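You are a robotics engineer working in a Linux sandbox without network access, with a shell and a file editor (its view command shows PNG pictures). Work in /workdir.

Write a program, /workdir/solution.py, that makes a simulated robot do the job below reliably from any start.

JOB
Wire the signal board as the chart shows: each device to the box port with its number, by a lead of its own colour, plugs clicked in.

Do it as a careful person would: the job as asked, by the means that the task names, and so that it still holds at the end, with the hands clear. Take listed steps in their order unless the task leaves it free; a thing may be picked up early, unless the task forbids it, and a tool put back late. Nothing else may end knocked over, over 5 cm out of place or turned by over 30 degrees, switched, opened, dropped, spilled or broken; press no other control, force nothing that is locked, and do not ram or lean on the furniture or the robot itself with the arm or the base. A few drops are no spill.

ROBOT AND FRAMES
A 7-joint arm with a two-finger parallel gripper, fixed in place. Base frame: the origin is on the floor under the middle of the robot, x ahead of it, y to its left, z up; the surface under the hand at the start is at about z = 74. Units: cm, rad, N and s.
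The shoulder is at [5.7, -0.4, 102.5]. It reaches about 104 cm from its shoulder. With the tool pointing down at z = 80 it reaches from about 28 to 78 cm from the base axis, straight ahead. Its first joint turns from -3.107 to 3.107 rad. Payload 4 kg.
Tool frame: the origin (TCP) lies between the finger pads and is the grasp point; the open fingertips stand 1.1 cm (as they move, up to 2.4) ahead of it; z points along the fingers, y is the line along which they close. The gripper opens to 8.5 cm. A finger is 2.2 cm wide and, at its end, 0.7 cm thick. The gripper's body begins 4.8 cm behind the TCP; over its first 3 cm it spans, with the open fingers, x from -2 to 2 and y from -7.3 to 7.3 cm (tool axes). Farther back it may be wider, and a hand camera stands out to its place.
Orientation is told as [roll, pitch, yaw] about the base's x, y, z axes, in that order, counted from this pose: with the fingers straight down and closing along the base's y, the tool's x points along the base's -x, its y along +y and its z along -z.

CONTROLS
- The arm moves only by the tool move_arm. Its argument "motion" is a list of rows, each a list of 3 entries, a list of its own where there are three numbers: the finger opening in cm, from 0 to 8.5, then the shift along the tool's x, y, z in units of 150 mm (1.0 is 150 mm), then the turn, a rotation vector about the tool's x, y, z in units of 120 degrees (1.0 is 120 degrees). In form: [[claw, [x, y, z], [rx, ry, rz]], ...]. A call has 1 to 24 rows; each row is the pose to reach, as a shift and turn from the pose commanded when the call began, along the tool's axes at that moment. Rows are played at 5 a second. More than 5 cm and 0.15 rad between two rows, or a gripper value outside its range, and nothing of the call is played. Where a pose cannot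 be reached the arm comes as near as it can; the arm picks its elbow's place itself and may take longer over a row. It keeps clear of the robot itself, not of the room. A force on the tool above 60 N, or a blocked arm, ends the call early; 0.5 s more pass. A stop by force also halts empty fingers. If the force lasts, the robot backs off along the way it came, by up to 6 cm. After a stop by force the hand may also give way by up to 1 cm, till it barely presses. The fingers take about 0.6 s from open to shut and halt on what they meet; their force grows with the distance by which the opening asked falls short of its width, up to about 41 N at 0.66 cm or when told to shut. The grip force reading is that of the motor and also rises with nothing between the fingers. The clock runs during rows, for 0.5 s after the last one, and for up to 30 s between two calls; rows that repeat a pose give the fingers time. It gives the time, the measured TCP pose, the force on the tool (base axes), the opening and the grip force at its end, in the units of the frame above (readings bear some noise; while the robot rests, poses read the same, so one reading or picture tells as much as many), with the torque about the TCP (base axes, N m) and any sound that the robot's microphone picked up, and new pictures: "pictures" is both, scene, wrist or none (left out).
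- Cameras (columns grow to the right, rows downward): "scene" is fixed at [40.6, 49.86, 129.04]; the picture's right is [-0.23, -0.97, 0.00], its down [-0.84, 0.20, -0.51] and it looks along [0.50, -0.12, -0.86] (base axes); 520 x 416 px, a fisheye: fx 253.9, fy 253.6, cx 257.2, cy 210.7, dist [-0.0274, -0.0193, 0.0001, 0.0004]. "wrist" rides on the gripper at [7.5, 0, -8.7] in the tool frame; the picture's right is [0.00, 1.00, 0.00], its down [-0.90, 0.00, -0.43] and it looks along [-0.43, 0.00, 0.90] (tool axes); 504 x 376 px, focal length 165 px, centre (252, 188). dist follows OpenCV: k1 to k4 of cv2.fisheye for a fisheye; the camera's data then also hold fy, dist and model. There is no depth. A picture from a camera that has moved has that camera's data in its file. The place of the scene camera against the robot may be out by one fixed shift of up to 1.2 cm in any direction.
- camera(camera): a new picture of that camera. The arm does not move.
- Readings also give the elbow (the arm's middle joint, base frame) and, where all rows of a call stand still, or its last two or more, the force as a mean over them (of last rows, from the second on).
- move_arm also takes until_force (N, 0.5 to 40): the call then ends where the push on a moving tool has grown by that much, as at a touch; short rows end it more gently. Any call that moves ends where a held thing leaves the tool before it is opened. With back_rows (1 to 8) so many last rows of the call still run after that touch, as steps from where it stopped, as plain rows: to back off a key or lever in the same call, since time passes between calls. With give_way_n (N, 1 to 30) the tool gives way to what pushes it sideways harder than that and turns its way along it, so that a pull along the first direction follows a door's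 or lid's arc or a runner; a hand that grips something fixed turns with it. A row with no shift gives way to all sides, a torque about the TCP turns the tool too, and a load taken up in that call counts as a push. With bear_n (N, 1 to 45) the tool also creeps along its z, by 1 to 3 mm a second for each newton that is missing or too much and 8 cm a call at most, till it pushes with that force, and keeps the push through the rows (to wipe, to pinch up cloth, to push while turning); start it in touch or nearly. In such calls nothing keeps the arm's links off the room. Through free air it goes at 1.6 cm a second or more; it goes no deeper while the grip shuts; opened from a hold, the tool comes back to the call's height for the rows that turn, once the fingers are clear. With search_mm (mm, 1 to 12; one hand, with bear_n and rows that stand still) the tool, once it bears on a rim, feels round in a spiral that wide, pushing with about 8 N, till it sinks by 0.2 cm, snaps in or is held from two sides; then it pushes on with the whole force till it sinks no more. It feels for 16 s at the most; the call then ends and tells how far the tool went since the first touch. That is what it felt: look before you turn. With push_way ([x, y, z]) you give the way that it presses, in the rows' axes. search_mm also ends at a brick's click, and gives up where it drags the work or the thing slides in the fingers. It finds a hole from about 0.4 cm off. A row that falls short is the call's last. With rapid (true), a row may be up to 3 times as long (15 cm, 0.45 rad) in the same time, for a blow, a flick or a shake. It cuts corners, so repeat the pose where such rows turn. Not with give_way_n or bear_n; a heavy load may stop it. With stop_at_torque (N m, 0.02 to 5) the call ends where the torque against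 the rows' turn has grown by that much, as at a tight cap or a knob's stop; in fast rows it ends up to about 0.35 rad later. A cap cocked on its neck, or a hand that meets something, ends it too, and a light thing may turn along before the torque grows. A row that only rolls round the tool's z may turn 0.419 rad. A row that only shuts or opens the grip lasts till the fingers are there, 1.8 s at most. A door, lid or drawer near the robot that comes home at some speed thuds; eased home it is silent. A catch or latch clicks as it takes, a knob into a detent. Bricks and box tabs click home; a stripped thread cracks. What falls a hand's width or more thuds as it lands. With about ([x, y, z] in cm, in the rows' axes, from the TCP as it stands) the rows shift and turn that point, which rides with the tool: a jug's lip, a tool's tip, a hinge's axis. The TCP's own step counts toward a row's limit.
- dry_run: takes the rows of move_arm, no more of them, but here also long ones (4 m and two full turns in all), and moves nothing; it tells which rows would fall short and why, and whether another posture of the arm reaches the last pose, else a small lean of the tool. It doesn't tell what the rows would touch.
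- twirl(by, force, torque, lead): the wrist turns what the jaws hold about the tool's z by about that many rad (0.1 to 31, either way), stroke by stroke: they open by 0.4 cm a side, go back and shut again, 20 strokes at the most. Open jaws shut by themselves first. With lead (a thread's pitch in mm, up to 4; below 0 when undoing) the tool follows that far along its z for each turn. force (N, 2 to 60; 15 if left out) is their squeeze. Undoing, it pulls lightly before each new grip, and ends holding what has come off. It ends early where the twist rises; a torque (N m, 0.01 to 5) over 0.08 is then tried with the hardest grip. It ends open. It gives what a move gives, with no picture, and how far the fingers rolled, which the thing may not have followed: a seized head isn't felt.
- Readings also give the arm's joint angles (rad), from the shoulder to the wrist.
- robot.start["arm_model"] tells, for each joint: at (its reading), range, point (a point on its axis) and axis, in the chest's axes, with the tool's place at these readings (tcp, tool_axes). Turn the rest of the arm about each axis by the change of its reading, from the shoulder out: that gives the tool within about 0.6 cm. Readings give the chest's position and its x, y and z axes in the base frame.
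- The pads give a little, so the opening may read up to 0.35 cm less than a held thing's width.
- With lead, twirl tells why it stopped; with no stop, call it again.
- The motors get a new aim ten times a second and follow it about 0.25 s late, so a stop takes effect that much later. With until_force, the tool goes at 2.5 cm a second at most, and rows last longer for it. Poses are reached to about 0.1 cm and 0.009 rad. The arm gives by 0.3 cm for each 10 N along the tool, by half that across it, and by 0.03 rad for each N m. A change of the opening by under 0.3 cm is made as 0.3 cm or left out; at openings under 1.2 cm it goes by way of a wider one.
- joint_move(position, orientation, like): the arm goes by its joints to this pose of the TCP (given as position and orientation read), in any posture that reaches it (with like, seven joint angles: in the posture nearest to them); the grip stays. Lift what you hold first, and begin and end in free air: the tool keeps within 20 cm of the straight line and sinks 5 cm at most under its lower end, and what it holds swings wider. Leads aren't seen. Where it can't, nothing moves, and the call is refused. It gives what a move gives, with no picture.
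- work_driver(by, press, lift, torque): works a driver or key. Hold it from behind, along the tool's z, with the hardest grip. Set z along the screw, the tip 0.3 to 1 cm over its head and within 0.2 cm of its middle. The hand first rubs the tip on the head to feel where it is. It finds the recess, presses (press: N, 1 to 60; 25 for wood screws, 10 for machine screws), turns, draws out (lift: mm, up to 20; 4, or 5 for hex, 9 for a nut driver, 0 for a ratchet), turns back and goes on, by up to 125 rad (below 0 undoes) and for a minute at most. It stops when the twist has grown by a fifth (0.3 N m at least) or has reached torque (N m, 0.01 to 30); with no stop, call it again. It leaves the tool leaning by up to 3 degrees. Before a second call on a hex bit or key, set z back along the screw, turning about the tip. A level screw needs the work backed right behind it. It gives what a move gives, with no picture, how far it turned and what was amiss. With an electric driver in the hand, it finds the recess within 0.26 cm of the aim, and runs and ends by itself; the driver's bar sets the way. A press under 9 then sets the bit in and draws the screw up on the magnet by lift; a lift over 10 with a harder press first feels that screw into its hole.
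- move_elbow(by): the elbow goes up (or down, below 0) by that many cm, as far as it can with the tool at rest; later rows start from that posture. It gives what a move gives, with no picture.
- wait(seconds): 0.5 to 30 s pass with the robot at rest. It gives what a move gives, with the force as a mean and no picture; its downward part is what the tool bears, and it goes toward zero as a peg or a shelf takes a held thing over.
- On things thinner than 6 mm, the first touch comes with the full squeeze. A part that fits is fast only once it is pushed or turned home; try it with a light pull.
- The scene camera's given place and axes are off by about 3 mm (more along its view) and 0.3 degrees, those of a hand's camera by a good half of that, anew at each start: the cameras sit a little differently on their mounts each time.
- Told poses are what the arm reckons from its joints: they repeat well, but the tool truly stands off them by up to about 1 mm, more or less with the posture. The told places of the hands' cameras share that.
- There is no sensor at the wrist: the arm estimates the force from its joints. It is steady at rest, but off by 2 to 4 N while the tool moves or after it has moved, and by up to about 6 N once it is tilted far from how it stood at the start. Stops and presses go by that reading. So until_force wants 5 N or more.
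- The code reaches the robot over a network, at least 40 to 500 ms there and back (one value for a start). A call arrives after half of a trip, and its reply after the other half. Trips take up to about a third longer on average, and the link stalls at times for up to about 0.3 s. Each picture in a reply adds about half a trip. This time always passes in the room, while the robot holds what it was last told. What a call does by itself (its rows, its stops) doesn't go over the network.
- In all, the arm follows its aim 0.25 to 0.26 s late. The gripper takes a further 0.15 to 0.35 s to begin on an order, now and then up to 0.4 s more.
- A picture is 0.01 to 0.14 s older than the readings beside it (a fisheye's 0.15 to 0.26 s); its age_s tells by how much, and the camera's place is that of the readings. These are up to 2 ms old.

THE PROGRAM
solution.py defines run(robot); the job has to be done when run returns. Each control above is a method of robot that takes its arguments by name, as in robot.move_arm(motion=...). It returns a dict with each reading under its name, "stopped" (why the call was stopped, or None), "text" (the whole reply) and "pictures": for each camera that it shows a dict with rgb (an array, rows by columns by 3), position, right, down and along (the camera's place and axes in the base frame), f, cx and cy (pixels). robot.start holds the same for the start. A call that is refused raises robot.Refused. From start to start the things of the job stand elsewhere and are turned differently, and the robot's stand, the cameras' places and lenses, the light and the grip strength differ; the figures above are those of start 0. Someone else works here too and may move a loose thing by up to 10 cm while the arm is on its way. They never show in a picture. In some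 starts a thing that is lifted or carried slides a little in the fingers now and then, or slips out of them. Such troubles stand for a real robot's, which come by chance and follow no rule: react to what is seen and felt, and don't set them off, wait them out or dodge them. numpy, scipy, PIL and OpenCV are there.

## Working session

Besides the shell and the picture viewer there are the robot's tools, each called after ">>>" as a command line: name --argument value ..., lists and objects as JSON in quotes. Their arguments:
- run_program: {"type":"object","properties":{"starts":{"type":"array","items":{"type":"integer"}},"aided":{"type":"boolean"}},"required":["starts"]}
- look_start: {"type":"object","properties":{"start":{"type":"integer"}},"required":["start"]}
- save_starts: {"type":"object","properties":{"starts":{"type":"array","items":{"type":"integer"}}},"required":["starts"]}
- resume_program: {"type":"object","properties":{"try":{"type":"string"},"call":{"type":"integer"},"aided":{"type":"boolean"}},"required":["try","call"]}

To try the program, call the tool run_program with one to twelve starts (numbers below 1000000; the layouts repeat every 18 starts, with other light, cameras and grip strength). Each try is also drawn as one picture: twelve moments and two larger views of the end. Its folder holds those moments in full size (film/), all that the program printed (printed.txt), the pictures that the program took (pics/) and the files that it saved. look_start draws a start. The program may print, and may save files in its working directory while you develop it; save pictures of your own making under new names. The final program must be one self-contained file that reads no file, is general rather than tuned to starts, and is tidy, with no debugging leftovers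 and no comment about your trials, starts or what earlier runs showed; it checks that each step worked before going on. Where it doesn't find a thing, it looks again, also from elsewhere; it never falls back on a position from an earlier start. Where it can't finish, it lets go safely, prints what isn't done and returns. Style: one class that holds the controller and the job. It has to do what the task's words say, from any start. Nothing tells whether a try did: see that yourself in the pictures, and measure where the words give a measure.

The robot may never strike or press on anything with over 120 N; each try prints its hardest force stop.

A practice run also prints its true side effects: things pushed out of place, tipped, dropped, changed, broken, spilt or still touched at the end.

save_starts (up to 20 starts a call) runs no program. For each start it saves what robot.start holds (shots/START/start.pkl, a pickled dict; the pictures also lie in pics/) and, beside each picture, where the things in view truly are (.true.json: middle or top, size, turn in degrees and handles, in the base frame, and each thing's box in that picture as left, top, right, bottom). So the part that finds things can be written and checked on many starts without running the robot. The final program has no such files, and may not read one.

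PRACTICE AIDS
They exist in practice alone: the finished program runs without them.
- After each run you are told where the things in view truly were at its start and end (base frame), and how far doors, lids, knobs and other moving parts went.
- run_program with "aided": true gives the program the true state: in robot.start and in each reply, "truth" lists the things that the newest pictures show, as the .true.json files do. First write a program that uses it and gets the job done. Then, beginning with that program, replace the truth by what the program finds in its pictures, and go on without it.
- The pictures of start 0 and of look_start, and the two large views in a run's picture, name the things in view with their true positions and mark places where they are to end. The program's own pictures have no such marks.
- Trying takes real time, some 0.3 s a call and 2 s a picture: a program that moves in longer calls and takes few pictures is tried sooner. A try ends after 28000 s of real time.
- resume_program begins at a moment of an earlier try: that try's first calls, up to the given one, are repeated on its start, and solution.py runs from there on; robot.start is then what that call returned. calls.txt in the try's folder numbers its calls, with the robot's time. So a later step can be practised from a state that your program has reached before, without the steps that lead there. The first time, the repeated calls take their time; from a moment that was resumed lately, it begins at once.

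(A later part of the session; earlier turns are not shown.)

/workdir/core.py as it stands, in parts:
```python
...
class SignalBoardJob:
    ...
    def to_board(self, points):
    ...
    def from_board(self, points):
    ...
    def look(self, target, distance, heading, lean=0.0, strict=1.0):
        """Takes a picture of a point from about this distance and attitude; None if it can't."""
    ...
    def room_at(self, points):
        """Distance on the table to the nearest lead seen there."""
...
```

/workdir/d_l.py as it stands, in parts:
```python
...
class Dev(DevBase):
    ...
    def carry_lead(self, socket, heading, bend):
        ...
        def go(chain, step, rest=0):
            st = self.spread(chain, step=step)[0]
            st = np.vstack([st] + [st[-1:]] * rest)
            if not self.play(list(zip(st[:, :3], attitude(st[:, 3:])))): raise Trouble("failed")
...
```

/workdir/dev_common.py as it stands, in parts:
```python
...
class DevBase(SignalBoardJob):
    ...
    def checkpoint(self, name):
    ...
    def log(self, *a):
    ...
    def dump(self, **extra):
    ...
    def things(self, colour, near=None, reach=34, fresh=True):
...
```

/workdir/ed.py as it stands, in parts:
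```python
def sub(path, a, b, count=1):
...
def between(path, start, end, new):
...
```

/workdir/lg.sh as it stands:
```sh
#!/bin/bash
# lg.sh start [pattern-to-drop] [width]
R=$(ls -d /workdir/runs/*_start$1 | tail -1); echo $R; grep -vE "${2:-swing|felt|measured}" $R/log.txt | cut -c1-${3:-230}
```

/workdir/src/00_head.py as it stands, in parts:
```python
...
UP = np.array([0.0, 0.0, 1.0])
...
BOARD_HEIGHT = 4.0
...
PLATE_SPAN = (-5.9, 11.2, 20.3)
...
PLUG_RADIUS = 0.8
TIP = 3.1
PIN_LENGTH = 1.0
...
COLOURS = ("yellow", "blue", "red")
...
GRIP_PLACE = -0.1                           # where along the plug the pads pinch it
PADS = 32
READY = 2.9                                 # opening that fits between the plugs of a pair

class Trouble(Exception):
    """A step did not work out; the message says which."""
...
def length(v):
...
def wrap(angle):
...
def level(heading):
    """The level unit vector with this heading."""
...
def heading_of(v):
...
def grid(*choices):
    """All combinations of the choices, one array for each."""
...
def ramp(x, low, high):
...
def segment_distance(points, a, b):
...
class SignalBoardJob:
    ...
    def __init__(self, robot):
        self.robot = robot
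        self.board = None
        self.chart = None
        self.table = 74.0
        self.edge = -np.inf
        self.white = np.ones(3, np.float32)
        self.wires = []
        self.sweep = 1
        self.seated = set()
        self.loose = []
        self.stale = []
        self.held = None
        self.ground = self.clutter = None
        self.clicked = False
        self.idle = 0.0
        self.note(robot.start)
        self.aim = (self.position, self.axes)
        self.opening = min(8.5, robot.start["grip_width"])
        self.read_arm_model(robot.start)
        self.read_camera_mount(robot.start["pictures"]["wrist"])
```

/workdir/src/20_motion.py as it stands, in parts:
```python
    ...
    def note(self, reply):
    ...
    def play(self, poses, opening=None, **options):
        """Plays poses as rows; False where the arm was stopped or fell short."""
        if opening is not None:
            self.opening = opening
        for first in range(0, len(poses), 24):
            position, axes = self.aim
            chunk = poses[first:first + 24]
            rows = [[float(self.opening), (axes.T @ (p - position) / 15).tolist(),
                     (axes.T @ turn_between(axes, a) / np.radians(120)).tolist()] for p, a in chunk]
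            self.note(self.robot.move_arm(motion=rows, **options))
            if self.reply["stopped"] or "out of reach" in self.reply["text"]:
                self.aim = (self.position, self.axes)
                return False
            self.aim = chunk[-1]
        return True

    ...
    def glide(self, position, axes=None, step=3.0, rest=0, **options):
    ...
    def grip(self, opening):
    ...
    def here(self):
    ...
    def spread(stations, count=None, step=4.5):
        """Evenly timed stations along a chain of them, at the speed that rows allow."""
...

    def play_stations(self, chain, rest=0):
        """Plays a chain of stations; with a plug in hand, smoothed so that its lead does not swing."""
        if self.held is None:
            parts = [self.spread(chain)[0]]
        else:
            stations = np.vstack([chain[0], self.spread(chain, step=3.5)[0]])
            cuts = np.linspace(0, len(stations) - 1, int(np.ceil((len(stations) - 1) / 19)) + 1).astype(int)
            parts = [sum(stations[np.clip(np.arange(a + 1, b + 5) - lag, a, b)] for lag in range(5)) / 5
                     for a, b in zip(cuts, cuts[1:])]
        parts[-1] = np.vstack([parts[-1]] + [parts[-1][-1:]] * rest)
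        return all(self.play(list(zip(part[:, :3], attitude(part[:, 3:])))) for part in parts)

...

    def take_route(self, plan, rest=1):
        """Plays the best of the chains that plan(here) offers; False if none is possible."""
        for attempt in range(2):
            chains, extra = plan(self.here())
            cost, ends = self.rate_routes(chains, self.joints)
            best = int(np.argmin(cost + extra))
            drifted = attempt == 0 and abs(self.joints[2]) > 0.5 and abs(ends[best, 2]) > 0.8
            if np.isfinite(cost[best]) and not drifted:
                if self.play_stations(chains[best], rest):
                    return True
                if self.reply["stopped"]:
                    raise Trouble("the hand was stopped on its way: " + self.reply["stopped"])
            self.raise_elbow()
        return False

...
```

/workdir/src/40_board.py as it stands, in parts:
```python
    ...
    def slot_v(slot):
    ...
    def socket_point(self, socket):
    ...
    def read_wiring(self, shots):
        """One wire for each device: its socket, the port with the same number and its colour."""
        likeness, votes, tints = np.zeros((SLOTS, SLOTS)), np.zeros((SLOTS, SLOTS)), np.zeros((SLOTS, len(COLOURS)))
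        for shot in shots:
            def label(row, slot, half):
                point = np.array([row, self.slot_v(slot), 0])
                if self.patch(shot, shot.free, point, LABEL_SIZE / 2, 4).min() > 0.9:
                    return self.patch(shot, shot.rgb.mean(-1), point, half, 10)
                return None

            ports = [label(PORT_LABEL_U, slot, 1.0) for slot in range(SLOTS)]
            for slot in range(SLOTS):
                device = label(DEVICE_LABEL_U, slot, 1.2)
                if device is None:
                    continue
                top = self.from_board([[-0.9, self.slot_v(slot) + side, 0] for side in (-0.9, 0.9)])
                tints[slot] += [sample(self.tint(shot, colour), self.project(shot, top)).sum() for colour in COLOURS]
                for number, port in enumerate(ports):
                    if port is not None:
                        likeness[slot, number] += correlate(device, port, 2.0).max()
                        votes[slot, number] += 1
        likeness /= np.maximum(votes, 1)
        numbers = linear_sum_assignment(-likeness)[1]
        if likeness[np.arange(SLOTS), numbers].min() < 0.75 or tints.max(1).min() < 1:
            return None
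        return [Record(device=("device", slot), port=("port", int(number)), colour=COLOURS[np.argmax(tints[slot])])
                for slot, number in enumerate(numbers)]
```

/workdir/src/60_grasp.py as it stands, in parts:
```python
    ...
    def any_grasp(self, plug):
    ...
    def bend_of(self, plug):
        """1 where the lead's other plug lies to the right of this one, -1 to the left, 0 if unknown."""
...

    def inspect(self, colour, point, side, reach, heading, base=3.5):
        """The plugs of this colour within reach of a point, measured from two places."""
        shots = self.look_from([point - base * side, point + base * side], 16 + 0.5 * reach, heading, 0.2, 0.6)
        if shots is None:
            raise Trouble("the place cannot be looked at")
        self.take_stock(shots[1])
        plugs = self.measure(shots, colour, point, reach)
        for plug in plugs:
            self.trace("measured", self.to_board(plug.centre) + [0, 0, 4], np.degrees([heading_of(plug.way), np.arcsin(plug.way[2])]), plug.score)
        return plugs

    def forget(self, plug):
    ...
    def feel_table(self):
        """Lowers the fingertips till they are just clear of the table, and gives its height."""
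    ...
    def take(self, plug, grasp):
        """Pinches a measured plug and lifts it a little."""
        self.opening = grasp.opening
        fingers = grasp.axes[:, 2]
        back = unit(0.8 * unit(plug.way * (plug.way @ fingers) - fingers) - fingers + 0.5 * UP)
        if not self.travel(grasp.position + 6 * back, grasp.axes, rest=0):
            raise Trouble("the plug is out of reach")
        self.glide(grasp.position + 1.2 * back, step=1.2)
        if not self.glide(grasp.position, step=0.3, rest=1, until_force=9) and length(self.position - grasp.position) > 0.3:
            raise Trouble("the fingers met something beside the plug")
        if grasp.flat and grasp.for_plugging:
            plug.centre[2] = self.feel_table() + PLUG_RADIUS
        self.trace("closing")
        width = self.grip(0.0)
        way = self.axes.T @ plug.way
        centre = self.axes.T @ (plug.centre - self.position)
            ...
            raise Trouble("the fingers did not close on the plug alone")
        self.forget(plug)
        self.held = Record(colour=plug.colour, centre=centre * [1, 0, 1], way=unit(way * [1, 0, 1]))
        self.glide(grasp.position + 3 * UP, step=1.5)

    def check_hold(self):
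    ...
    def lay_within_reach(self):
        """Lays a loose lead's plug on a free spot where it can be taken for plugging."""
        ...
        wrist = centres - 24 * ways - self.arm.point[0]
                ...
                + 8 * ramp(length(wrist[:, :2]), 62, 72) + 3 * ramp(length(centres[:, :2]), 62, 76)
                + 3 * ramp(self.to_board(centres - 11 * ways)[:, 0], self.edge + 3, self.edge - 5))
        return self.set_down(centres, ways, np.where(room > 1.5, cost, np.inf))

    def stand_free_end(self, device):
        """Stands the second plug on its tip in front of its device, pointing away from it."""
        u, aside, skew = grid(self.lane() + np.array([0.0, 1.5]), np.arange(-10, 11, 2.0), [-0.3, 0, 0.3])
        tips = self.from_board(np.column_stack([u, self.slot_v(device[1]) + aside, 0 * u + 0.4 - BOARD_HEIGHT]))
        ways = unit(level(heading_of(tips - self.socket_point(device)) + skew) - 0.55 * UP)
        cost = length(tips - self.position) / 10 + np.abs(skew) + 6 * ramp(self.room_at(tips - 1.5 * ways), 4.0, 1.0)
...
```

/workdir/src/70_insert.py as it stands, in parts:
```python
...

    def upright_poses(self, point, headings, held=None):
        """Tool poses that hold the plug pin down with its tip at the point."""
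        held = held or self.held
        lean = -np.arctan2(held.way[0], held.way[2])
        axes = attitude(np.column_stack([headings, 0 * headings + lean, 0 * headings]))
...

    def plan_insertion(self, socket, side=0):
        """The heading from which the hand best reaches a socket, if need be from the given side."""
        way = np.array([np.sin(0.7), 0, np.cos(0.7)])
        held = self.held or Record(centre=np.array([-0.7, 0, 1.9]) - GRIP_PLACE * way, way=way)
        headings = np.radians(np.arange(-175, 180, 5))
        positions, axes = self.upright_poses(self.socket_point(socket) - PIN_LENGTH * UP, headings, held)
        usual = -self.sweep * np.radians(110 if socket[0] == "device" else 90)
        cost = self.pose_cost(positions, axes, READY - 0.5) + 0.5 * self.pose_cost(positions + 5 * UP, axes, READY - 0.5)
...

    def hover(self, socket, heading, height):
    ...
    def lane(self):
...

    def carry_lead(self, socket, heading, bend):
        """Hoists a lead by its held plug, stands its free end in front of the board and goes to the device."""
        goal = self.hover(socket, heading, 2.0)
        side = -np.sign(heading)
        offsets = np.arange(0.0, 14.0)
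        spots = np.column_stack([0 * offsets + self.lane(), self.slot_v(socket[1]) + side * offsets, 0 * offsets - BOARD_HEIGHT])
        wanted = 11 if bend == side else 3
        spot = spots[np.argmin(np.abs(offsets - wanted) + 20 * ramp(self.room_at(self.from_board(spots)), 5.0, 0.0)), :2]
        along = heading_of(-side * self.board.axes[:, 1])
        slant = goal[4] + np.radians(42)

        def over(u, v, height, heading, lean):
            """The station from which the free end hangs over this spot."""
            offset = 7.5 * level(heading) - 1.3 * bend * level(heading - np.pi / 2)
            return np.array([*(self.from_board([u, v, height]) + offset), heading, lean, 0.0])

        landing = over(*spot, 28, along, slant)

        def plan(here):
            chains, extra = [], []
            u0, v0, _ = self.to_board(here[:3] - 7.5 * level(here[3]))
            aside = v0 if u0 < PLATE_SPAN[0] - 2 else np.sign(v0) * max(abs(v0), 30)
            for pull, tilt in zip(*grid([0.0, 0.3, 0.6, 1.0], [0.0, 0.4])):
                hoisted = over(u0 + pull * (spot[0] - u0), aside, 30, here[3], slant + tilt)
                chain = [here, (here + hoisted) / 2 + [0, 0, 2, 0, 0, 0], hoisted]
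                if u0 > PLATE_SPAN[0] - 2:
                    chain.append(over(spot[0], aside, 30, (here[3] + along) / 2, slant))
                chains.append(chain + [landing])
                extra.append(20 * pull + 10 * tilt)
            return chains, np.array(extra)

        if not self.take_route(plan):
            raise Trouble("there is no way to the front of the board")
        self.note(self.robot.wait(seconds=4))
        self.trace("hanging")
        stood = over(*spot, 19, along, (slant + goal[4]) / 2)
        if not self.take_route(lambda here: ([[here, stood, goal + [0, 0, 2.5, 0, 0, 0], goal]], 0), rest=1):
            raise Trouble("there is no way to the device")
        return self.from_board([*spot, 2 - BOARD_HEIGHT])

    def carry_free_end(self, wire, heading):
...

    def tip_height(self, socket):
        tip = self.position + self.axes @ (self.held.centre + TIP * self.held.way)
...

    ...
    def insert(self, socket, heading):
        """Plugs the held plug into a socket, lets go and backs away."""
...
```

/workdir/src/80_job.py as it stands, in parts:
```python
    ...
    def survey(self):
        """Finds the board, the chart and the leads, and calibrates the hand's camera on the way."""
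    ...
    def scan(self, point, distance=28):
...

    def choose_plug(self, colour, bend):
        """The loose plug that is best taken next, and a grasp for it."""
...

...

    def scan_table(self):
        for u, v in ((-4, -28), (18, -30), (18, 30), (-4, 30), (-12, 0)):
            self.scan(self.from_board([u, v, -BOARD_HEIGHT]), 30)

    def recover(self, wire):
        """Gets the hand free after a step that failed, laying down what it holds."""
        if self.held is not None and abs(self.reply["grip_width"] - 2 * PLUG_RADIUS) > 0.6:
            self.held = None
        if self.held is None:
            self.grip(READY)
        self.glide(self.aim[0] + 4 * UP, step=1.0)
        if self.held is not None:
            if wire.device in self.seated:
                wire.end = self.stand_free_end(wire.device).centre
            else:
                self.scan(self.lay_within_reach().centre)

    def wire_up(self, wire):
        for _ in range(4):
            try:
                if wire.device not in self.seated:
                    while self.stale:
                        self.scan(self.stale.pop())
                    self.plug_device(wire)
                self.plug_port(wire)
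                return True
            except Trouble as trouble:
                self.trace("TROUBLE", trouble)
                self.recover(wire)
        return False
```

```bash
cd /workdir; cat > e1.py <<'EOF'
from ed import *
sub('60_grasp.py','plug.centre[2] = self.feel_table() + PLUG_RADIUS','plug.centre[2] += self.feel_table() - self.table')
sub('60_grasp.py','''        self.glide(grasp.position + 3 * UP, step=1.5)
''','''        self.glide(grasp.position + 3 * UP, step=1.0)
        self.check_hold()
''')
sub('60_grasp.py','''                + 3 * ramp(self.to_board(centres - 11 * ways)[:, 0], self.edge + 3, self.edge - 5))''',
'''                + sum(3 * ramp(self.to_board(centres + s * ways)[:, 0], self.edge + 11, self.edge + 2) for s in (-14, 2)))''')
sub('60_grasp.py','''    def stand_free_end(self, device):
        """Stands the second plug on its tip in front of its device, pointing away from it."""''','''    def stand_free_end(self, anchor):
        """Stands the second plug on its tip in front of the board, pointing away from the first."""''')
sub('60_grasp.py','self.slot_v(device[1]) + aside','self.slot_v(anchor[1]) + aside')
sub('60_grasp.py','tips - self.socket_point(device)','tips - self.socket_point(anchor)')
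sub('20_motion.py','''            self.note(self.robot.move_arm(motion=rows, **options))
''','''            try:
                self.note(self.robot.move_arm(motion=rows, **options))
            except self.robot.Refused as refusal:
                raise Trouble("a move was refused: %s" % refusal) from None
''')
sub('20_motion.py','''    def play_stations(self, chain, rest=0):''','''    def play_stations(self, chain, rest=0, step=3.5):''')
sub('20_motion.py','self.spread(chain, step=3.5)[0]','self.spread(chain, step=step)[0]')
sub('20_motion.py','def take_route(self, plan, rest=1):','def take_route(self, plan, rest=1, step=3.5):')
sub('20_motion.py','self.play_stations(chains[best], rest):','self.play_stations(chains[best], rest, step):')
between('70_insert.py','    def carry_lead(','    def tip_height(','''    def carry_lead(self, socket, heading, bend):
        """Hoists a lead by its held plug, stands its free end in front of the board and goes to the device.

        Gives the point on which the free end was stood.
        """
        goal = self.hover(socket, heading, 2.0)
        side = -np.sign(heading)
        offsets = np.arange(-4.0, 14.0)
        spots = np.column_stack([0 * offsets + self.lane() + bend * side, self.slot_v(socket[1]) + side * offsets, 0 * offsets - BOARD_HEIGHT])
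        spot = spots[np.argmin(np.abs(offsets - 6) + 20 * ramp(self.room_at(self.from_board(spots)), 5.0, 0.0)), :2]
        along = heading_of(-side * self.board.axes[:, 1])
        slant = goal[4] + np.radians(42)
        inner = PLATE_SPAN[0] - 3

        def over(u, v, height, heading, lean):
            """The station from which the free end hangs over this spot."""
            offset = 7.5 * level(heading) - 1.3 * bend * level(heading - np.pi / 2)
            return np.array([*(self.from_board([u, v, height]) + offset), heading, lean, 0.0])

        def hoist(here):
            chains, extra = [], []
            u0, v0, _ = self.to_board(here[:3] - 7.5 * level(here[3]))
            beside = u0 > inner and abs(v0) > PLATE_SPAN[2]
            aside = np.sign(v0) * max(abs(v0), 30) if beside else v0
            for pull, tilt in zip(*grid([0.0, 0.3, 0.6, 1.0], [0.0, 0.4])):
                hoisted = over(max(u0 + pull * (inner - u0), inner), aside, 30, here[3], slant + tilt)
                chain = [here, (here + hoisted) / 2 + [0, 0, 2, 0, 0, 0], hoisted]
                if beside:
                    chain.append(over(inner, aside, 30, (here[3] + along) / 2, slant))
                chains.append(chain + [over(*spot, 29, along, slant)])
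                extra.append(20 * pull + 10 * tilt)
            return chains, np.array(extra)

        def land(here):
            stood = [over(*spot, height, along, goal[4] * share) for height, share in ((11, 1.0), (13, 0.7), (15, 0.3))]
            return [[here, low, goal + [0, 0, 2.5, 0, 0, 0], goal] for low in stood], np.array([0, 10, 20])

        if not self.take_route(hoist):
            raise Trouble("there is no way to the front of the board")
        self.note(self.robot.wait(seconds=3))
        self.trace("hanging")
        if not self.take_route(land, step=1.5):
            raise Trouble("there is no way to the device")
        return self.from_board([*spot, -BOARD_HEIGHT])

    def carry_free_end(self, anchor, socket, heading):
        """Takes the second plug over the first one to its socket."""
        goal = self.hover(socket, heading, 2.0)
        base = self.socket_point(anchor)

        def plan(here):
            chains, extra = [], []
            for top, tilt in zip(*grid([18.0, 15.0, 12.0], [0.0, 0.3])):
                up = np.array([*here[:2], base[2] + 10, here[3], here[4] / 2, here[5] / 2])
                up[:2] += 0.2 * (base - here[:3])[:2]
                over = np.array([*(base + self.board.axes @ [-3, 0, top]), goal[3], tilt, 0])
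                above = np.array([*goal[:2], base[2] + top - 3, goal[3], goal[4] / 2, 0])
                above[:2] += (2 * level(goal[3]) + 0.2 * (base - goal[:3]))[:2]
                chains.append([here, up, over, above, goal + [0, 0, 3, 0, 0, 0], goal])
                extra.append(3 * (18 - top) + 5 * tilt)
            return chains, np.array(extra)

        if not self.take_route(plan, rest=2):
            raise Trouble("there is no way to the socket")

''')
sub('70_insert.py','''        way = np.array([np.sin(0.7), 0, np.cos(0.7)])
        held = self.held or Record(centre=np.array([-0.7, 0, 1.9]) - GRIP_PLACE * way, way=way)
        headings = np.radians(np.arange(-175, 180, 5))
        positions, axes = self.upright_poses(self.socket_point(socket) - PIN_LENGTH * UP, headings, held)
''','''        headings = np.radians(np.arange(-175, 180, 5))
        positions, axes = self.upright_poses(self.socket_point(socket) - PIN_LENGTH * UP, headings)
''')
sub('70_insert.py','''    def upright_poses(self, point, headings, held=None):''','''    def upright_poses(self, point, headings):''')
sub('70_insert.py','held = held or self.held\n','held = self.held or USUAL_HOLD\n')
sub('00_head.py','''PADS = 32
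''','''USUAL_HOLD = Record(centre=np.array([-0.4, 0.0, 1.85]), way=np.array([np.sin(0.7), 0.0, np.cos(0.7)]))
PADS = 32
''')
open('src/70_insert.py','a').write('''    def unplug(self, socket, colour):
        """Takes a plug out of its socket again, in a grasp fit for plugging."""
        self.seated.remove(socket)
        try:
            tip = self.socket_point(socket) - PIN_LENGTH * UP
            positions, axes = self.upright_poses(tip, np.array([self.plan_insertion(socket)]))
            self.take(Record(colour=colour, centre=tip + TIP * UP, way=-UP),
                      Record(position=positions[0], axes=axes[0], opening=READY, flat=False, for_plugging=True, info=0))
        except Trouble:
            self.seated.add(socket)
            raise

''')
between('80_job.py','    def choose_plug(',None,'''    def scan_table(self):
        for u, v in ((-4, -28), (18, -30), (18, 30), (-4, 30), (-12, 0), (30, 36), (30, -36), (4, 48), (4, -48), (17, 0)):
            self.scan(self.from_board([u, v, -BOARD_HEIGHT]), 30)

    def best_of(self, plugs, rate):
        """The plug with the least sum of its rating and its grasp's cost, and that grasp."""
        rated = []
        for plug in plugs:
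            grasp = np.isfinite(rate(plug)) and self.any_grasp(plug)
            if grasp:
                missed = sum(length(plug.centre - point) < 1.5 for point in self.misses)
                rated.append((rate(plug) + grasp.cost + 2 * (not grasp.for_plugging) + 3 * missed, len(rated), plug, grasp))
        return min(rated)[2:] if rated else (None, None)

    def search(self, colour, points, rate):
        """Looks round each point in turn for a plug in any attitude that can be grasped."""
        for point in points:
            plugs = self.inspect(colour, point, self.board.axes[:, 1], 8.0, heading_of(self.board.axes[:, 0]), 5.0)
            plug, grasp = self.best_of(plugs, rate)
            if plug:
                return plug, grasp
        return None, None

    def surroundings(self, point):
        """Points on the table that cover the area round this one, nearest first."""
        u, v, _ = self.to_board(point)
        places = [(np.clip(u + a, self.lane(), 18), v + b, 1 - BOARD_HEIGHT) for a in (0, -11, 11) for b in (0, -11, 11)]
        places = sorted(set(places), key=lambda place: np.hypot(place[0] - u, place[1] - v))
        return list(self.from_board(places))

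    def find_lead(self, wire, bend):
        """A measured plug of a loose lead of the wire's colour, and a grasp for it."""
        if wire.end is not None:
            point, wire.end = wire.end, None
            plug, grasp = self.search(wire.colour, self.surroundings(point), lambda p: length(p.centre - point) / 4)
            if plug:
                return plug, grasp
        while self.stale:
            self.scan(self.stale.pop())
        for _ in range(4):
            rough, grasp = self.best_of([p for p in self.loose if p.colour == wire.colour],
                                        lambda p: self.to_board(p.centre)[0] / 3 - 1.5 * bend * self.bend_of(p))
            if rough is None:
                self.scan_table()
                continue
            self.trace("chosen", rough.colour, self.to_board(rough.centre), np.degrees(heading_of(rough.way)), grasp.for_plugging, self.bend_of(rough))
            heading = heading_of(rough.centre) + 0.5 * wrap(heading_of(rough.way) - heading_of(rough.centre)) * grasp.for_plugging
            plugs = self.inspect(wire.colour, rough.centre, np.cross(UP, rough.way), 2.0, heading, 3.5)
            plug, grasp = self.best_of(plugs, lambda p: 3 * length(p.centre - rough.centre))
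            if plug:
                return plug, grasp
            self.forget(rough)
            self.scan(rough.centre)
        raise Trouble("no %s lead could be found" % wire.colour)

    def find_free_end(self, wire, anchor):
        """The measured second plug of a lead that has one end in the anchor socket, and a grasp for it."""
        base = self.socket_point(anchor)

        def rate(plug):
            known = any(length(plug.centre - other.centre) < 1.2 and plug.way @ other.way > 0.9 for other in wire.others)
            if known or length(plug.centre - base) > 28:
                return np.inf
            return length(plug.centre - wire.end) / 4 + 6 * abs(self.bend_of(plug))

        points = [p for p in self.surroundings(wire.end + 2 * self.board.axes[:, 0]) if length(p - base) < 24]
        return self.search(wire.colour, points, rate)

    def take_lead(self, wire, side):
        """Takes a loose lead by one plug; False if it first had to be laid within reach."""
        plug, grasp = self.find_lead(wire, -side)
        wire.bend, wire.end = self.bend_of(plug), plug.centre
        self.take(plug, grasp)
        self.stale.append(plug.centre - 4 * plug.way)
        self.loose = [p for p in self.loose if p.colour != plug.colour or length(p.centre - plug.centre) > 5.5]
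        if not grasp.for_plugging:
            wire.end = self.lay_within_reach().centre
            return False
        self.clutter &= segment_distance(self.ground, plug.centre + 2 * plug.way, plug.centre - 17 * plug.way) > 6
        wire.others = [p for p in self.loose if p.colour == wire.colour]
        return True

    def plug_first_end(self, wire, side):
        heading = self.plan_insertion(wire.device, side)
        wire.end = self.carry_lead(wire.device, heading, wire.bend)
        self.insert(wire.device, heading)

    def advance(self, wire):
        """Takes the next step that a wire needs."""
        anchor = next((socket for socket in (wire.device, wire.port) if socket in self.seated), None)
        if anchor is None:
            side = np.sign(self.plan_insertion(wire.device))
            if self.take_lead(wire, side):
                self.plug_first_end(wire, side)
            return
        plug, grasp = self.find_free_end(wire, anchor)
        self.trace("FREE END", self.to_board(wire.end)[:2], plug and (self.to_board(plug.centre) + [0, 0, 4], np.degrees([heading_of(plug.way), np.arcsin(plug.way[2])]), grasp.for_plugging))
        if plug is None:
            self.unplug(anchor, wire.colour)
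            self.plug_first_end(wire, 0)
            return
        wire.end = plug.centre
        self.take(plug, grasp)
        if grasp.for_plugging:
            socket = wire.port if anchor == wire.device else wire.device
            heading = self.plan_insertion(socket)
            self.carry_free_end(anchor, socket, heading)
            self.insert(socket, heading)
        else:
            wire.end = self.stand_free_end(anchor).centre

    def recover(self, wire):
        """Gets the hand free after a step that failed, laying down what it holds."""
        if self.held is not None:
            wire.end = self.position + self.axes @ self.held.centre
            if abs(self.grip(0.0) - 2 * PLUG_RADIUS) > 0.6:
                self.held = None
        if self.held is None:
            self.grip(max(self.opening, READY))
            self.glide(self.aim[0] + 2 * UP - 3 * self.axes[:, 2], step=1.0)
            return
        self.glide(self.aim[0] + 4 * UP, step=1.0)
        anchor = next((socket for socket in (wire.device, wire.port) if socket in self.seated), None)
        wire.end = (self.stand_free_end(anchor) if anchor else self.lay_within_reach()).centre

    def is_done(self, wire):
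        return {wire.device, wire.port} <= self.seated

    def wire_up(self, wire):
        """Works on a wire till both its plugs are in, or its tries are used up."""
        step = self.advance
        for _ in range(16):
            if self.is_done(wire):
                break
            try:
                step(wire)
                step = self.advance
            except Trouble as trouble:
                self.trace("TROUBLE", trouble)
                step = self.recover
        return self.is_done(wire)

''')
sub('40_board.py','colour=COLOURS[np.argmax(tints[slot])])','colour=COLOURS[np.argmax(tints[slot])],\n                       end=None, bend=0, others=[])')
sub('00_head.py','        self.stale = []\n','        self.stale = []\n        self.misses = []\n')
sub('60_grasp.py','''        self.opening = grasp.opening
''','''        self.misses.append(plug.centre.copy())
        self.opening = grasp.opening
''')
sub('60_grasp.py','''        self.forget(plug)
        self.held =''','''        self.misses.pop()
        self.forget(plug)
        self.held =''')
sub('60_grasp.py','''heading, base=3.5):''','''heading, base):''')
sub('60_grasp.py','''        if shots is None:
            raise Trouble("the place cannot be looked at")
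''','''        if shots is None:
            return []
''')
EOF
python3 e1.py
cat > d_a.py <<'EOF'
class Dev(DevBase):
    colour = None
    def trace(self, *a):
        if a[0] == "FREE END" and self.robot.last.get("truth") is not None:
            a = a + ("|", self.things(self.colour, self.shots[-1].tcp, 24, fresh=False))
        super().trace(*a)
def run(robot):
    j = Dev(robot)
    try:
        j.survey(); j.log("survey", j.board.origin, len(j.loose))
        for k, w in enumerate(j.wires):
            j.checkpoint("w%d" % k); j.colour = w.colour
            if not j.wire_up(w): j.log("GAVE UP"); break
            j.look(j.from_board([3, j.slot_v(w.port[1]), 4]), 30, 0, 0.6)
    except Exception:
        j.log(traceback.format_exc()[-900:])
    j.dump()
EOF
./build.sh d_a.py
```

```text
(no output)
```

>>> run_program --starts '[0,2,4,7]' --aided true

```text
start 0: the program ran to its end; ended at 661 s after 327 calls; force stops 0; side effects: none; picture: runs/029_start0/film.png
truly, at the start (base frame, cm): yellow lead middle [69.1, 34.3, 74.3]; yellow plug middle [68.3, 24.2, 74.8], turned 111.0 degrees; yellow plug middle [71.7, 24.6, 74.8], turned 153.0 degrees; blue lead middle [43.0, 41.1, 74.3]; blue plug middle [38.2, 32.3, 74.8], turned 28.0 degrees; blue plug middle [41.4, 31.2, 74.8], turned 133.0 degrees; yellow lead middle [71.3, 43.4, 74.5]; yellow plug middle [70.0, 33.3, 74.8], turned -7.0 degrees; yellow plug middle [73.7, 33.5, 74.8], turned 5.0 degrees; blue lead middle [49.6, 42.2, 74.3]; blue plug middle [48.5, 32.2, 74.8], turned 50.0 degrees; blue plug middle [51.8, 32.4, 74.8], turned 155.0 degrees; red lead middle [40.3, 2.4, 74.3]; red plug middle [37.0, 12.0, 74.8], turned -144.0 degrees; red plug middle [40.4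, 12.5, 74.8], turned -17.0 degrees; blue lead middle [70.0, -22.1, 74.3]
truly, at the end (base frame, cm): yellow lead middle [69.1, 34.3, 74.3]; yellow plug middle [68.3, 24.2, 74.8], turned 111.0 degrees; yellow plug middle [71.7, 24.6, 74.8], turned 153.0 degrees; blue lead middle [59.4, 24.9, 78.5]; blue plug middle [47.6, 30.3, 74.9], turned 43.0 degrees; blue plug middle [60.3, 19.6, 79.6], turned -28.0 degrees; yellow lead middle [71.3, 43.4, 74.5]; yellow plug middle [70.0, 33.3, 74.8], turned -7.0 degrees; yellow plug middle [73.7, 33.5, 74.8], turned 5.0 degrees; blue lead middle [42.2, 16.6, 79.2]; blue plug middle [30.2, 16.3, 69.0], turned 179.0 degrees; blue plug middle [51.2, 11.2, 79.6], turned -108.0 degrees; red lead middle [30.8, 6.0, 71.9]; red plug middle [35.0, 14.6, 75.2], turned 161.0 degrees; red plug middle [36.2, 13.5, 74.8], turned 149.0 degrees; blue lead middle [70.0, -22.1, 74.3]

start 2: the program ran to its end; ended at 790 s after 375 calls; force stops 0; side effects: sb blue3 lead b is still touched; sb blue3 lead is still touched; picture: runs/029_start2/film.png
truly, at the start (base frame, cm): yellow lead middle [62.5, 38.3, 74.3]; yellow plug middle [60.3, 28.5, 74.8], turned 107.0 degrees; yellow plug middle [63.7, 28.3, 74.8], turned 156.0 degrees; blue lead middle [40.4, 38.8, 74.3]; blue plug middle [40.6, 28.8, 74.8], turned 57.0 degrees; blue plug middle [43.9, 29.4, 74.8], turned 162.0 degrees; yellow lead middle [67.5, 42.0, 74.3]; yellow plug middle [67.8, 31.9, 74.8], turned 121.0 degrees; yellow plug middle [71.1, 32.5, 74.8], turned 170.0 degrees; blue lead middle [55.6, 36.5, 74.3]; blue plug middle [53.3, 26.7, 74.8], turned 43.0 degrees; blue plug middle [56.7, 26.5, 74.8], turned 148.0 degrees; red lead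 middle [37.2, -5.5, 74.3]; red plug middle [36.9, 4.7, 74.8], turned -161.0 degrees; red plug middle [40.2, 4.2, 74.8], turned -34.0 degrees; blue lead middle [62.0, -34.6, 74.3]
truly, at the end (base frame, cm): blue lead middle [36.0, 4.1, 71.0]; blue plug middle [41.6, 6.4, 75.6], turned 70.0 degrees; yellow lead middle [67.5, 42.0, 74.3]; blue lead middle [41.4, 13.2, 74.9]; blue plug middle [45.9, 24.5, 74.8], turned 146.0 degrees; blue plug middle [43.3, 13.6, 74.8], turned 32.0 degrees; red lead middle [37.5, -6.5, 74.4]; red plug middle [34.9, 3.8, 74.8], turned -176.0 degrees; red plug middle [40.3, 3.2, 74.8], turned 178.0 degrees; blue lead middle [62.0, -34.6, 74.3]; blue plug middle [60.3, -24.6, 74.8], turned -80.0 degrees; blue plug middle [63.7, -24.6, 74.8], turned -48.0 degrees; yellow lead middle [55.4, -33.1, 74.3]; yellow plug middle [53.6, -23.3, 74.8], turned -35.0 degrees; yellow plug middle [57.0, -23.2, 74.8], turned -33.0 degrees; blue lead middle [76.5, -31.8, 74.3]

start 4: the program ran to its end; ended at 870 s after 486 calls; force stops 0; side effects: none; picture: runs/029_start4/film.png
truly, at the start (base frame, cm): yellow lead middle [57.0, 43.5, 74.3]; yellow plug middle [55.3, 33.5, 74.8], turned 100.0 degrees; yellow plug middle [58.7, 33.5, 74.8], turned 161.0 degrees; blue lead middle [34.0, 33.6, 74.3]; blue plug middle [31.5, 23.8, 74.8], turned 42.0 degrees; blue plug middle [34.9, 23.6, 74.8], turned 147.0 degrees; yellow lead middle [69.9, 31.9, 74.3]; yellow plug middle [65.4, 22.8, 74.8], turned 93.0 degrees; yellow plug middle [68.7, 21.8, 74.8], turned 143.0 degrees; blue lead middle [49.9, 42.5, 74.3]; blue plug middle [48.5, 32.5, 74.8], turned 48.0 degrees; blue plug middle [51.9, 32.6, 74.8], turned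 153.0 degrees; red lead middle [35.4, 5.5, 74.3]; red plug middle [34.0, 15.6, 74.8], turned -155.0 degrees; red plug middle [37.4, 15.4, 74.8], turned -29.0 degrees; blue lead middle [62.4, -22.6, 74.3]
truly, at the end (base frame, cm): yellow lead middle [57.0, 43.5, 74.3]; yellow plug middle [55.4, 33.5, 74.8], turned 144.0 degrees; blue lead middle [51.8, 20.3, 81.9]; blue plug middle [55.4, 23.8, 79.6], turned -121.0 degrees; blue plug middle [46.2, 19.6, 79.6], turned -98.0 degrees; yellow lead middle [69.9, 31.9, 74.3]; yellow plug middle [65.4, 22.8, 74.8], turned 93.0 degrees; yellow plug middle [68.7, 21.8, 74.8], turned 143.0 degrees; blue lead middle [43.5, 15.5, 78.9]; red lead middle [34.6, 5.0, 74.3]; blue lead middle [62.4, -22.6, 74.3]; blue plug middle [60.9, -12.6, 74.8], turned -77.0 degrees; blue plug middle [64.3, -12.6, 74.8], turned -51.0 degrees; yellow lead middle [52.3, -27.5, 74.3]; yellow plug middle [51.4, -17.5, 74.8], turned -41.0 degrees; yellow plug middle [54.8, -17.8, 74.8], turned -39.0 degrees

start 7: the program ran to its end; ended at 931 s after 441 calls; force stops 0; side effects: sb yellow6 lead a is still touched; sb yellow8 lead is still touched; picture: runs/029_start7/film.png
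truly, at the start (base frame, cm): yellow lead middle [72.0, 33.5, 74.3]; yellow plug middle [70.3, 23.5, 74.8], turned 100.0 degrees; yellow plug middle [73.7, 23.5, 74.8], turned 161.0 degrees; blue lead middle [53.8, 34.4, 74.3]; blue plug middle [55.5, 24.5, 74.8], turned 66.0 degrees; blue plug middle [58.7, 25.7, 74.8], turned 171.0 degrees; yellow lead middle [82.5, 28.8, 74.3]; yellow plug middle [79.6, 19.1, 74.8], turned 103.0 degrees; yellow plug middle [83.0, 18.7, 74.8], turned 153.0 degrees; blue lead middle [64.4, 33.8, 74.3]; blue plug middle [63.4, 23.8, 74.8], turned 50.0 degrees; blue plug middle [66.8, 24.1, 74.8], turned 156.0 degrees; red lead middle [51.1, -3.6, 74.3]; red plug middle [49.1, 6.3, 74.8], turned -151.0 degrees; red plug middle [52.5, 6.4, 74.8], turned -25.0 degrees; blue lead middle [79.5, -30.3, 74.8]
truly, at the end (base frame, cm): yellow lead middle [72.0, 33.5, 74.3]; yellow plug middle [70.3, 23.5, 74.8], turned 100.0 degrees; yellow plug middle [73.7, 23.5, 74.8], turned 161.0 degrees; blue lead middle [66.5, -15.6, 81.9]; blue plug middle [61.1, -15.5, 79.7], turned 115.0 degrees; blue plug middle [70.3, -19.9, 79.6], turned 127.0 degrees; yellow lead middle [82.5, 28.8, 74.3]; yellow plug middle [79.6, 19.1, 74.8], turned 103.0 degrees; yellow plug middle [83.0, 18.7, 74.8], turned 153.0 degrees; blue lead middle [64.7, -14.6, 84.7]; blue plug middle [61.2, -7.2, 79.6], turned 108.0 degrees; blue plug middle [70.3, -15.7, 79.6], turned -121.0 degrees; red lead middle [51.1, -3.6, 74.3]; red plug middle [49.1, 6.3, 74.8], turned -144.0 degrees; red plug middle [52.5, 6.4, 74.8], turned -37.0 degrees; blue lead middle [79.5, -30.3, 74.8]
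```

```bash
cd /workdir; ./lg.sh 0 "swing|measured|insertion|closing|hanging|grip" 170
```

```text
/workdir/runs/029_start0
[   56   48] survey [51.17  6.91 78.01] 18
[   56   48] CHECKPOINT w0 call 26
[   56   48] chosen blue [-9.66 24.73 -3.2 ] -110.0 True 1.0 #9
[   99   95] PECKS ('device', 1) 0.02 [-0.26] [0. 0.] #11
[  104  100] PUSH True -0.52/9 -0.70/15 -1.11/11 [0.04 0.05] [0. 0.] #11
[  114  112] FREE END [-10.9  18.6] (array([-9.22, 20.36,  1.37]), array([-160.15,  -23.72]), True) | L(1 20 8) P(-9.6 20.3 1.3 t68) P(0.0 12.7 5.6 t1) L(-2 35 0) P(-2.7 
[  154  167] PECKS ('port', 0) -0.05 [0.01, -0.35] [-0.25  0.  ] #13
[  158  174] PUSH True -0.51/7 -0.67/16 -1.05/12 [-0.01  0.24] [0.   0.13] #13
[  166  184] CHECKPOINT w1 call 78
[  169  187] chosen blue [ 0.47 25.91 -3.2 ] -90.0 True 1.0 #15
[  213  242] PECKS ('device', 3) 0.02 [-0.48] [0. 0.] #17
[  217  247] PUSH True -0.57/10 -0.71/16 -1.11/11 [0.01 0.02] [0. 0.] #17
[  236  269] FREE END [-10.9  10.2] (array([ 0.57, 12.15,  6.83]), array([-36.45,  27.95]), True) | L(6 13 8) P(9.1 17.0 5.6 t3) P(0.0 12.7 5.6 t0) L(-7 11 6) P(-20.2 10.
[  268  312] PECKS ('port', 1) -0.46 [-0.88] [0. 0.] #23
[  287  328] PUSH False -1.02/8 -1.03/18 -1.03/20 -1.02/21 -1.02/21 -1.02/23 -1.02/23 -1.02/24 -1.02/23 -1.02/26 [0.03 0.02] [0. 0.] #23
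[  289  329] TROUBLE the plug did not click in #23
[  306  353] set down [-9.94  8.31 -2.11] 135.99 5.76 #23
[  313  361] FREE END [-9.94  8.31] (array([-10.08,   7.82,   1.32]), array([-76.12,   1.29]), True) | L(-1 15 6) P(-9.9 7.6 1.4 t66) L(-7 11 5) P(-20.5 10.0 -2.0 t50) P(
[  388  436] PECKS ('port', 1) 0.25 [-0.06, -0.01, -0.07, -0.01, -0.02, -0.04, -0.01, -0.02, -0.16, -0.01, -0.01, -0.04, -0.06, -0.03, -0.03, -0.01, -0.01, -0.21] [ 0.62 
[  407  454] PUSH False -0.32/8 -0.40/17 -0.42/20 -0.44/18 -0.44/19 -0.51/22 -0.51/22 -0.59/22 -0.59/23 -0.67/25 [-0.04 -0.17] [-0.1 -0.3] #25
[  409  455] TROUBLE the plug did not click in #25
[  426  485] set down [-9.82 12.45 -2.11] 139.89 8.39 #25
[  433  492] FREE END [-9.82 12.45] (array([-9.64, 12.16,  2.03]), array([164.53, -39.78]), True) | L(-9 9 3) P(-1.4 16.1 4.8 t91) P(-9.9 12.4 1.9 t51) L(-9 9 4) P(-22.0 
[  470  536] PECKS ('port', 1) 0.06 [-0.05, -0.2] [-0.25  0.  ] #27
[  485  553] PUSH True -0.25/9 -0.36/15 -0.40/17 -0.51/19 -0.52/19 -0.56/18 -0.58/20 -1.41/10 [ 0.02 -0.39] [0.   0.12] #27
[  494  560] CHECKPOINT w2 call 245
[  497  564] chosen yellow [ -9.19 -26.85  -3.2 ] 100.0 True -1.0 #29
[  516  573] TROUBLE the fingers met something beside the plug #31
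[  536  584] TROUBLE the fingers met something beside the plug #33
[  555  595] TROUBLE the fingers met something beside the plug #35
[  576  607] TROUBLE the fingers met something beside the plug #37
[  598  619] TROUBLE the fingers met something beside the plug #39
[  619  631] TROUBLE the fingers met something beside the plug #41
[  638  642] TROUBLE the fingers met something beside the plug #43
[  658  654] TROUBLE the fingers met something beside the plug #45
[  661  655] GAVE UP
```

```bash
cd /workdir; ./lg.sh 7 "swing|measured|insertion|closing|hanging|grip" 170
```

```text
/workdir/runs/029_start7
[   59   49] survey [61.21 -3.04 78.03] 18
[   59   49] CHECKPOINT w0 call 26
[   59   50] chosen blue [-5.87 28.06 -3.2 ] -70.0 True -1.0 #9
[  110  106] PECKS ('device', 7) 0.03 [-0.31] [0. 0.] #11
[  118  118] PUSH True -0.51/5 -0.71/15 -0.73/19 -1.19/12 [-0.01 -0.01] [0. 0.] #11
[  129  130] FREE END [-10.9 -18.6] (array([-11.97, -19.4 ,   1.09]), array([162.82, -14.91]), True) | L(-1 -20 6) P(-0.0 -12.7 5.6 t1) P(-12.4 -19.3 1.1 t79) #13
[  172  183] PECKS ('port', 8) -0.01 [-0.03, -0.3] [-0.25  0.  ] #13
[  177  191] PUSH True -0.46/7 -0.64/13 -1.11/14 [-0.   -0.16] [ 0.   -0.12] #13
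[  186  201] CHECKPOINT w1 call 80
[  191  205] chosen blue [ 2.02 27.44 -3.2 ] -90.0 False -1.0 #15
[  200  215] elbow [ 0.54  0.7   0.28  1.63 -0.38  0.64  0.31] -> [ 0.54  0.7   0.28  1.64 -0.38  0.64  0.31] [-0.01  0.    0.01] 3.4s
[  201  216] elbow [ 0.54  0.7   0.28  1.64 -0.38  0.64  0.31] -> [ 0.54  0.7   0.28  1.64 -0.38  0.64  0.31] [0. 0. 0.] 1.2s
[  201  216] TROUBLE the plug is out of reach #17
[  230  246] set down [-5.9 30.  -3.2] -60.0 3.53 #19
[  238  254] elbow [ 1.09  0.65  0.52  1.75 -0.29  0.68 -0.47] -> [ 1.01  0.62  0.39  1.74 -0.16  0.66 -0.59] [-0.01  0.03  0.01] 3.1s
[  247  263] TROUBLE the fingers met something beside the plug #21
[  266  282] TROUBLE the fingers met something beside the plug #23
[  317  339] PECKS ('device', 5) 0.09 [-0.29] [0. 0.] #25
[  321  343] PUSH True -0.51/6 -0.70/16 -1.13/12 [ 0.   -0.01] [ 0. -0.] #25
[  334  353] FREE END [-12.9 -12.2] (array([ -6.62, -11.9 ,   2.19]), array([172.8 , -43.01]), True) | P(-0.0 -12.6 5.6 t1) L(-0 -11 11) P(-0.0 -4.3 5.6 t1) P(-7.0 -11.9 
[  371  391] PECKS ('port', 7) 0.02 [-0.27] [0. 0.] #27
[  375  396] PUSH True -0.49/6 -0.66/14 -1.11/12 [-0.   -0.08] [0. 0.] #27
[  387  405] CHECKPOINT w2 call 176
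[  394  412] chosen yellow [-10.31 -30.79  -3.2 ] 120.0 False 1.0 #30
[  424  435] set down [-11.9 -21.   -3.2] -100.0 5.56 #32
[  475  484] PECKS ('device', 8) -0.01 [-0.03, -0.27] [-0.25  0.  ] #34
[  482  492] PUSH True -0.34/7 -0.60/14 -0.66/17 -1.08/14 [0.14 0.08] [0.11 0.05] #34
[  539  540] FREE END [-11.9 -15.8] (array([  0.11, -18.36,   6.42]), array([ 3.09, 35.77]), False) |  #50
[  551  545] TROUBLE the fingers did not close on the plug alone #50
[  618  598] FREE END [  0.11 -18.36] None | P(9.1 26.5 0.8 t90) P(12.5 26.5 0.8 t90) P(18.4 22.1 0.8 t90) P(21.8 21.8 0.8 t90) #68
[  661  650] PECKS ('device', 8) 0.14 [-0.31] [0. 0.] #68
[  665  659] PUSH True -0.56/5 -0.74/13 -1.16/13 [-0.02 -0.  ] [0. 0.] #68
[  683  680] FREE END [-11.9 -22.8] (array([ -4.68, -20.87,   1.13]), array([171.54, -14.6 ]), False) |  #72
[  707  700] set down [ -8.44 -24.92  -2.11] -136.14 0.95 #72
[  714  706] FREE END [ -8.44 -24.92] (array([ -7.9 , -24.82,   0.8 ]), array([-168.79,   -0.  ]), False) |  #74
[  733  722] set down [ -9.7  -19.21  -2.11] -144.25 1.13 #74
[  738  726] FREE END [ -9.7  -19.21] (array([ -8.96, -19.48,   0.8 ]), array([171.42,  -0.  ]), False) |  #76
[  758  742] set down [ -8.44 -24.92  -2.11] -136.14 0.91 #76
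[  763  747] FREE END [ -8.44 -24.92] (array([ -7.79, -24.92,   1.05]), array([-166.38,  -12.2 ]), True) |  #78
[  804  788] PECKS ('port', 6) -0.3 [-0.09, -0.24] [-0.25  0.  ] #78
[  825  806] PUSH False -0.30/8 -0.41/14 -0.51/18 -0.53/17 -0.53/18 -0.82/17 -0.83/20 -0.91/21 -1.12/19 -1.28/25 [ 0.03 -0.03] [ 0.   -0.12] #78
[  826  808] TROUBLE the plug did not click in #78
[  848  834] set down [ -9.7  -19.21  -2.11] -144.25 3.06 #78
[  856  841] FREE END [ -9.7  -19.21] (array([ -1.07, -23.47,   0.8 ]), array([-84.48,  -0.  ]), False) |  #80
[  879  861] set down [ -8.44 -24.92  -2.11] -136.14 1.09 #80
[  886  868] FREE END [ -8.44 -24.92] (array([  0.31, -26.23,   0.8 ]), array([-73.27,  -0.  ]), False) |  #82
[  894  874] TROUBLE the fingers met something beside the plug #82
[  903  885] FREE END [  0.31 -26.23] (array([  0.21, -26.21,   0.8 ]), array([-71.34,  -0.  ]), False) |  #84
[  912  892] TROUBLE the fingers met something beside the plug #84
[  921  903] FREE END [  0.21 -26.21] (array([  0.08, -26.23,   0.8 ]), array([-67.84,  -0.  ]), False) |  #86
[  931  910] TROUBLE the fingers met something beside the plug #86
[  931  910] GAVE UP
```

```bash
cd /workdir; cat shots.py; python3 shots.py 029_start0 1 3 12 14 18 19 22 31; ./lg.sh 0 "swing|measured|insertion|closing|hanging|grip|PUSH|PECK" 300 | sed -n '8,9p'; grep -n -B3 -m2 "fingers met" runs/029_start0/log.txt | cut -c1-200
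```

```text
from off import *
# shots.py run scale cols ids...
j,shots,D=load(sys.argv[1]); ims=[]
for k in sys.argv[4:]:
    im=bright(shots[int(k)])[:300].copy(); cv2.putText(im,k,(5,20),0,0.6,(255,0,255),2); ims.append(im)
save('s',ims,int(sys.argv[3]),float(sys.argv[2]))
[  236  269] FREE END [-10.9  10.2] (array([ 0.57, 12.15,  6.83]), array([-36.45,  27.95]), True) | L(6 13 8) P(9.1 17.0 5.6 t3) P(0.0 12.7 5.6 t0) L(-7 11 6) P(-20.2 10.2 -2.4 t41) P(0.0 4.3 5.6 t1) #23
[  289  329] TROUBLE the plug did not click in #23
59-[  494  560] insertion ('device', 0) 160.0 1.99 #28
60-[  497  564] chosen yellow [ -9.19 -26.85  -3.2 ] 100.0 True -1.0 #29
61-[  505  569] measured [ -9.17 -26.83   0.8 ] [103.26  -0.  ] 0.88 #31
62:[  516  573] TROUBLE the fingers met something beside the plug #31
63-[  518  574] insertion ('device', 0) 160.0 1.99 #31
64-[  525  580] measured [-12.49 -27.57   0.8 ] [103.56  -0.  ] 0.91 #33
65-[  525  580] measured [ -9.19 -26.8    0.8 ] [103.38  -0.  ] 0.88 #33
66:[  536  584] TROUBLE the fingers met something beside the plug #33
```

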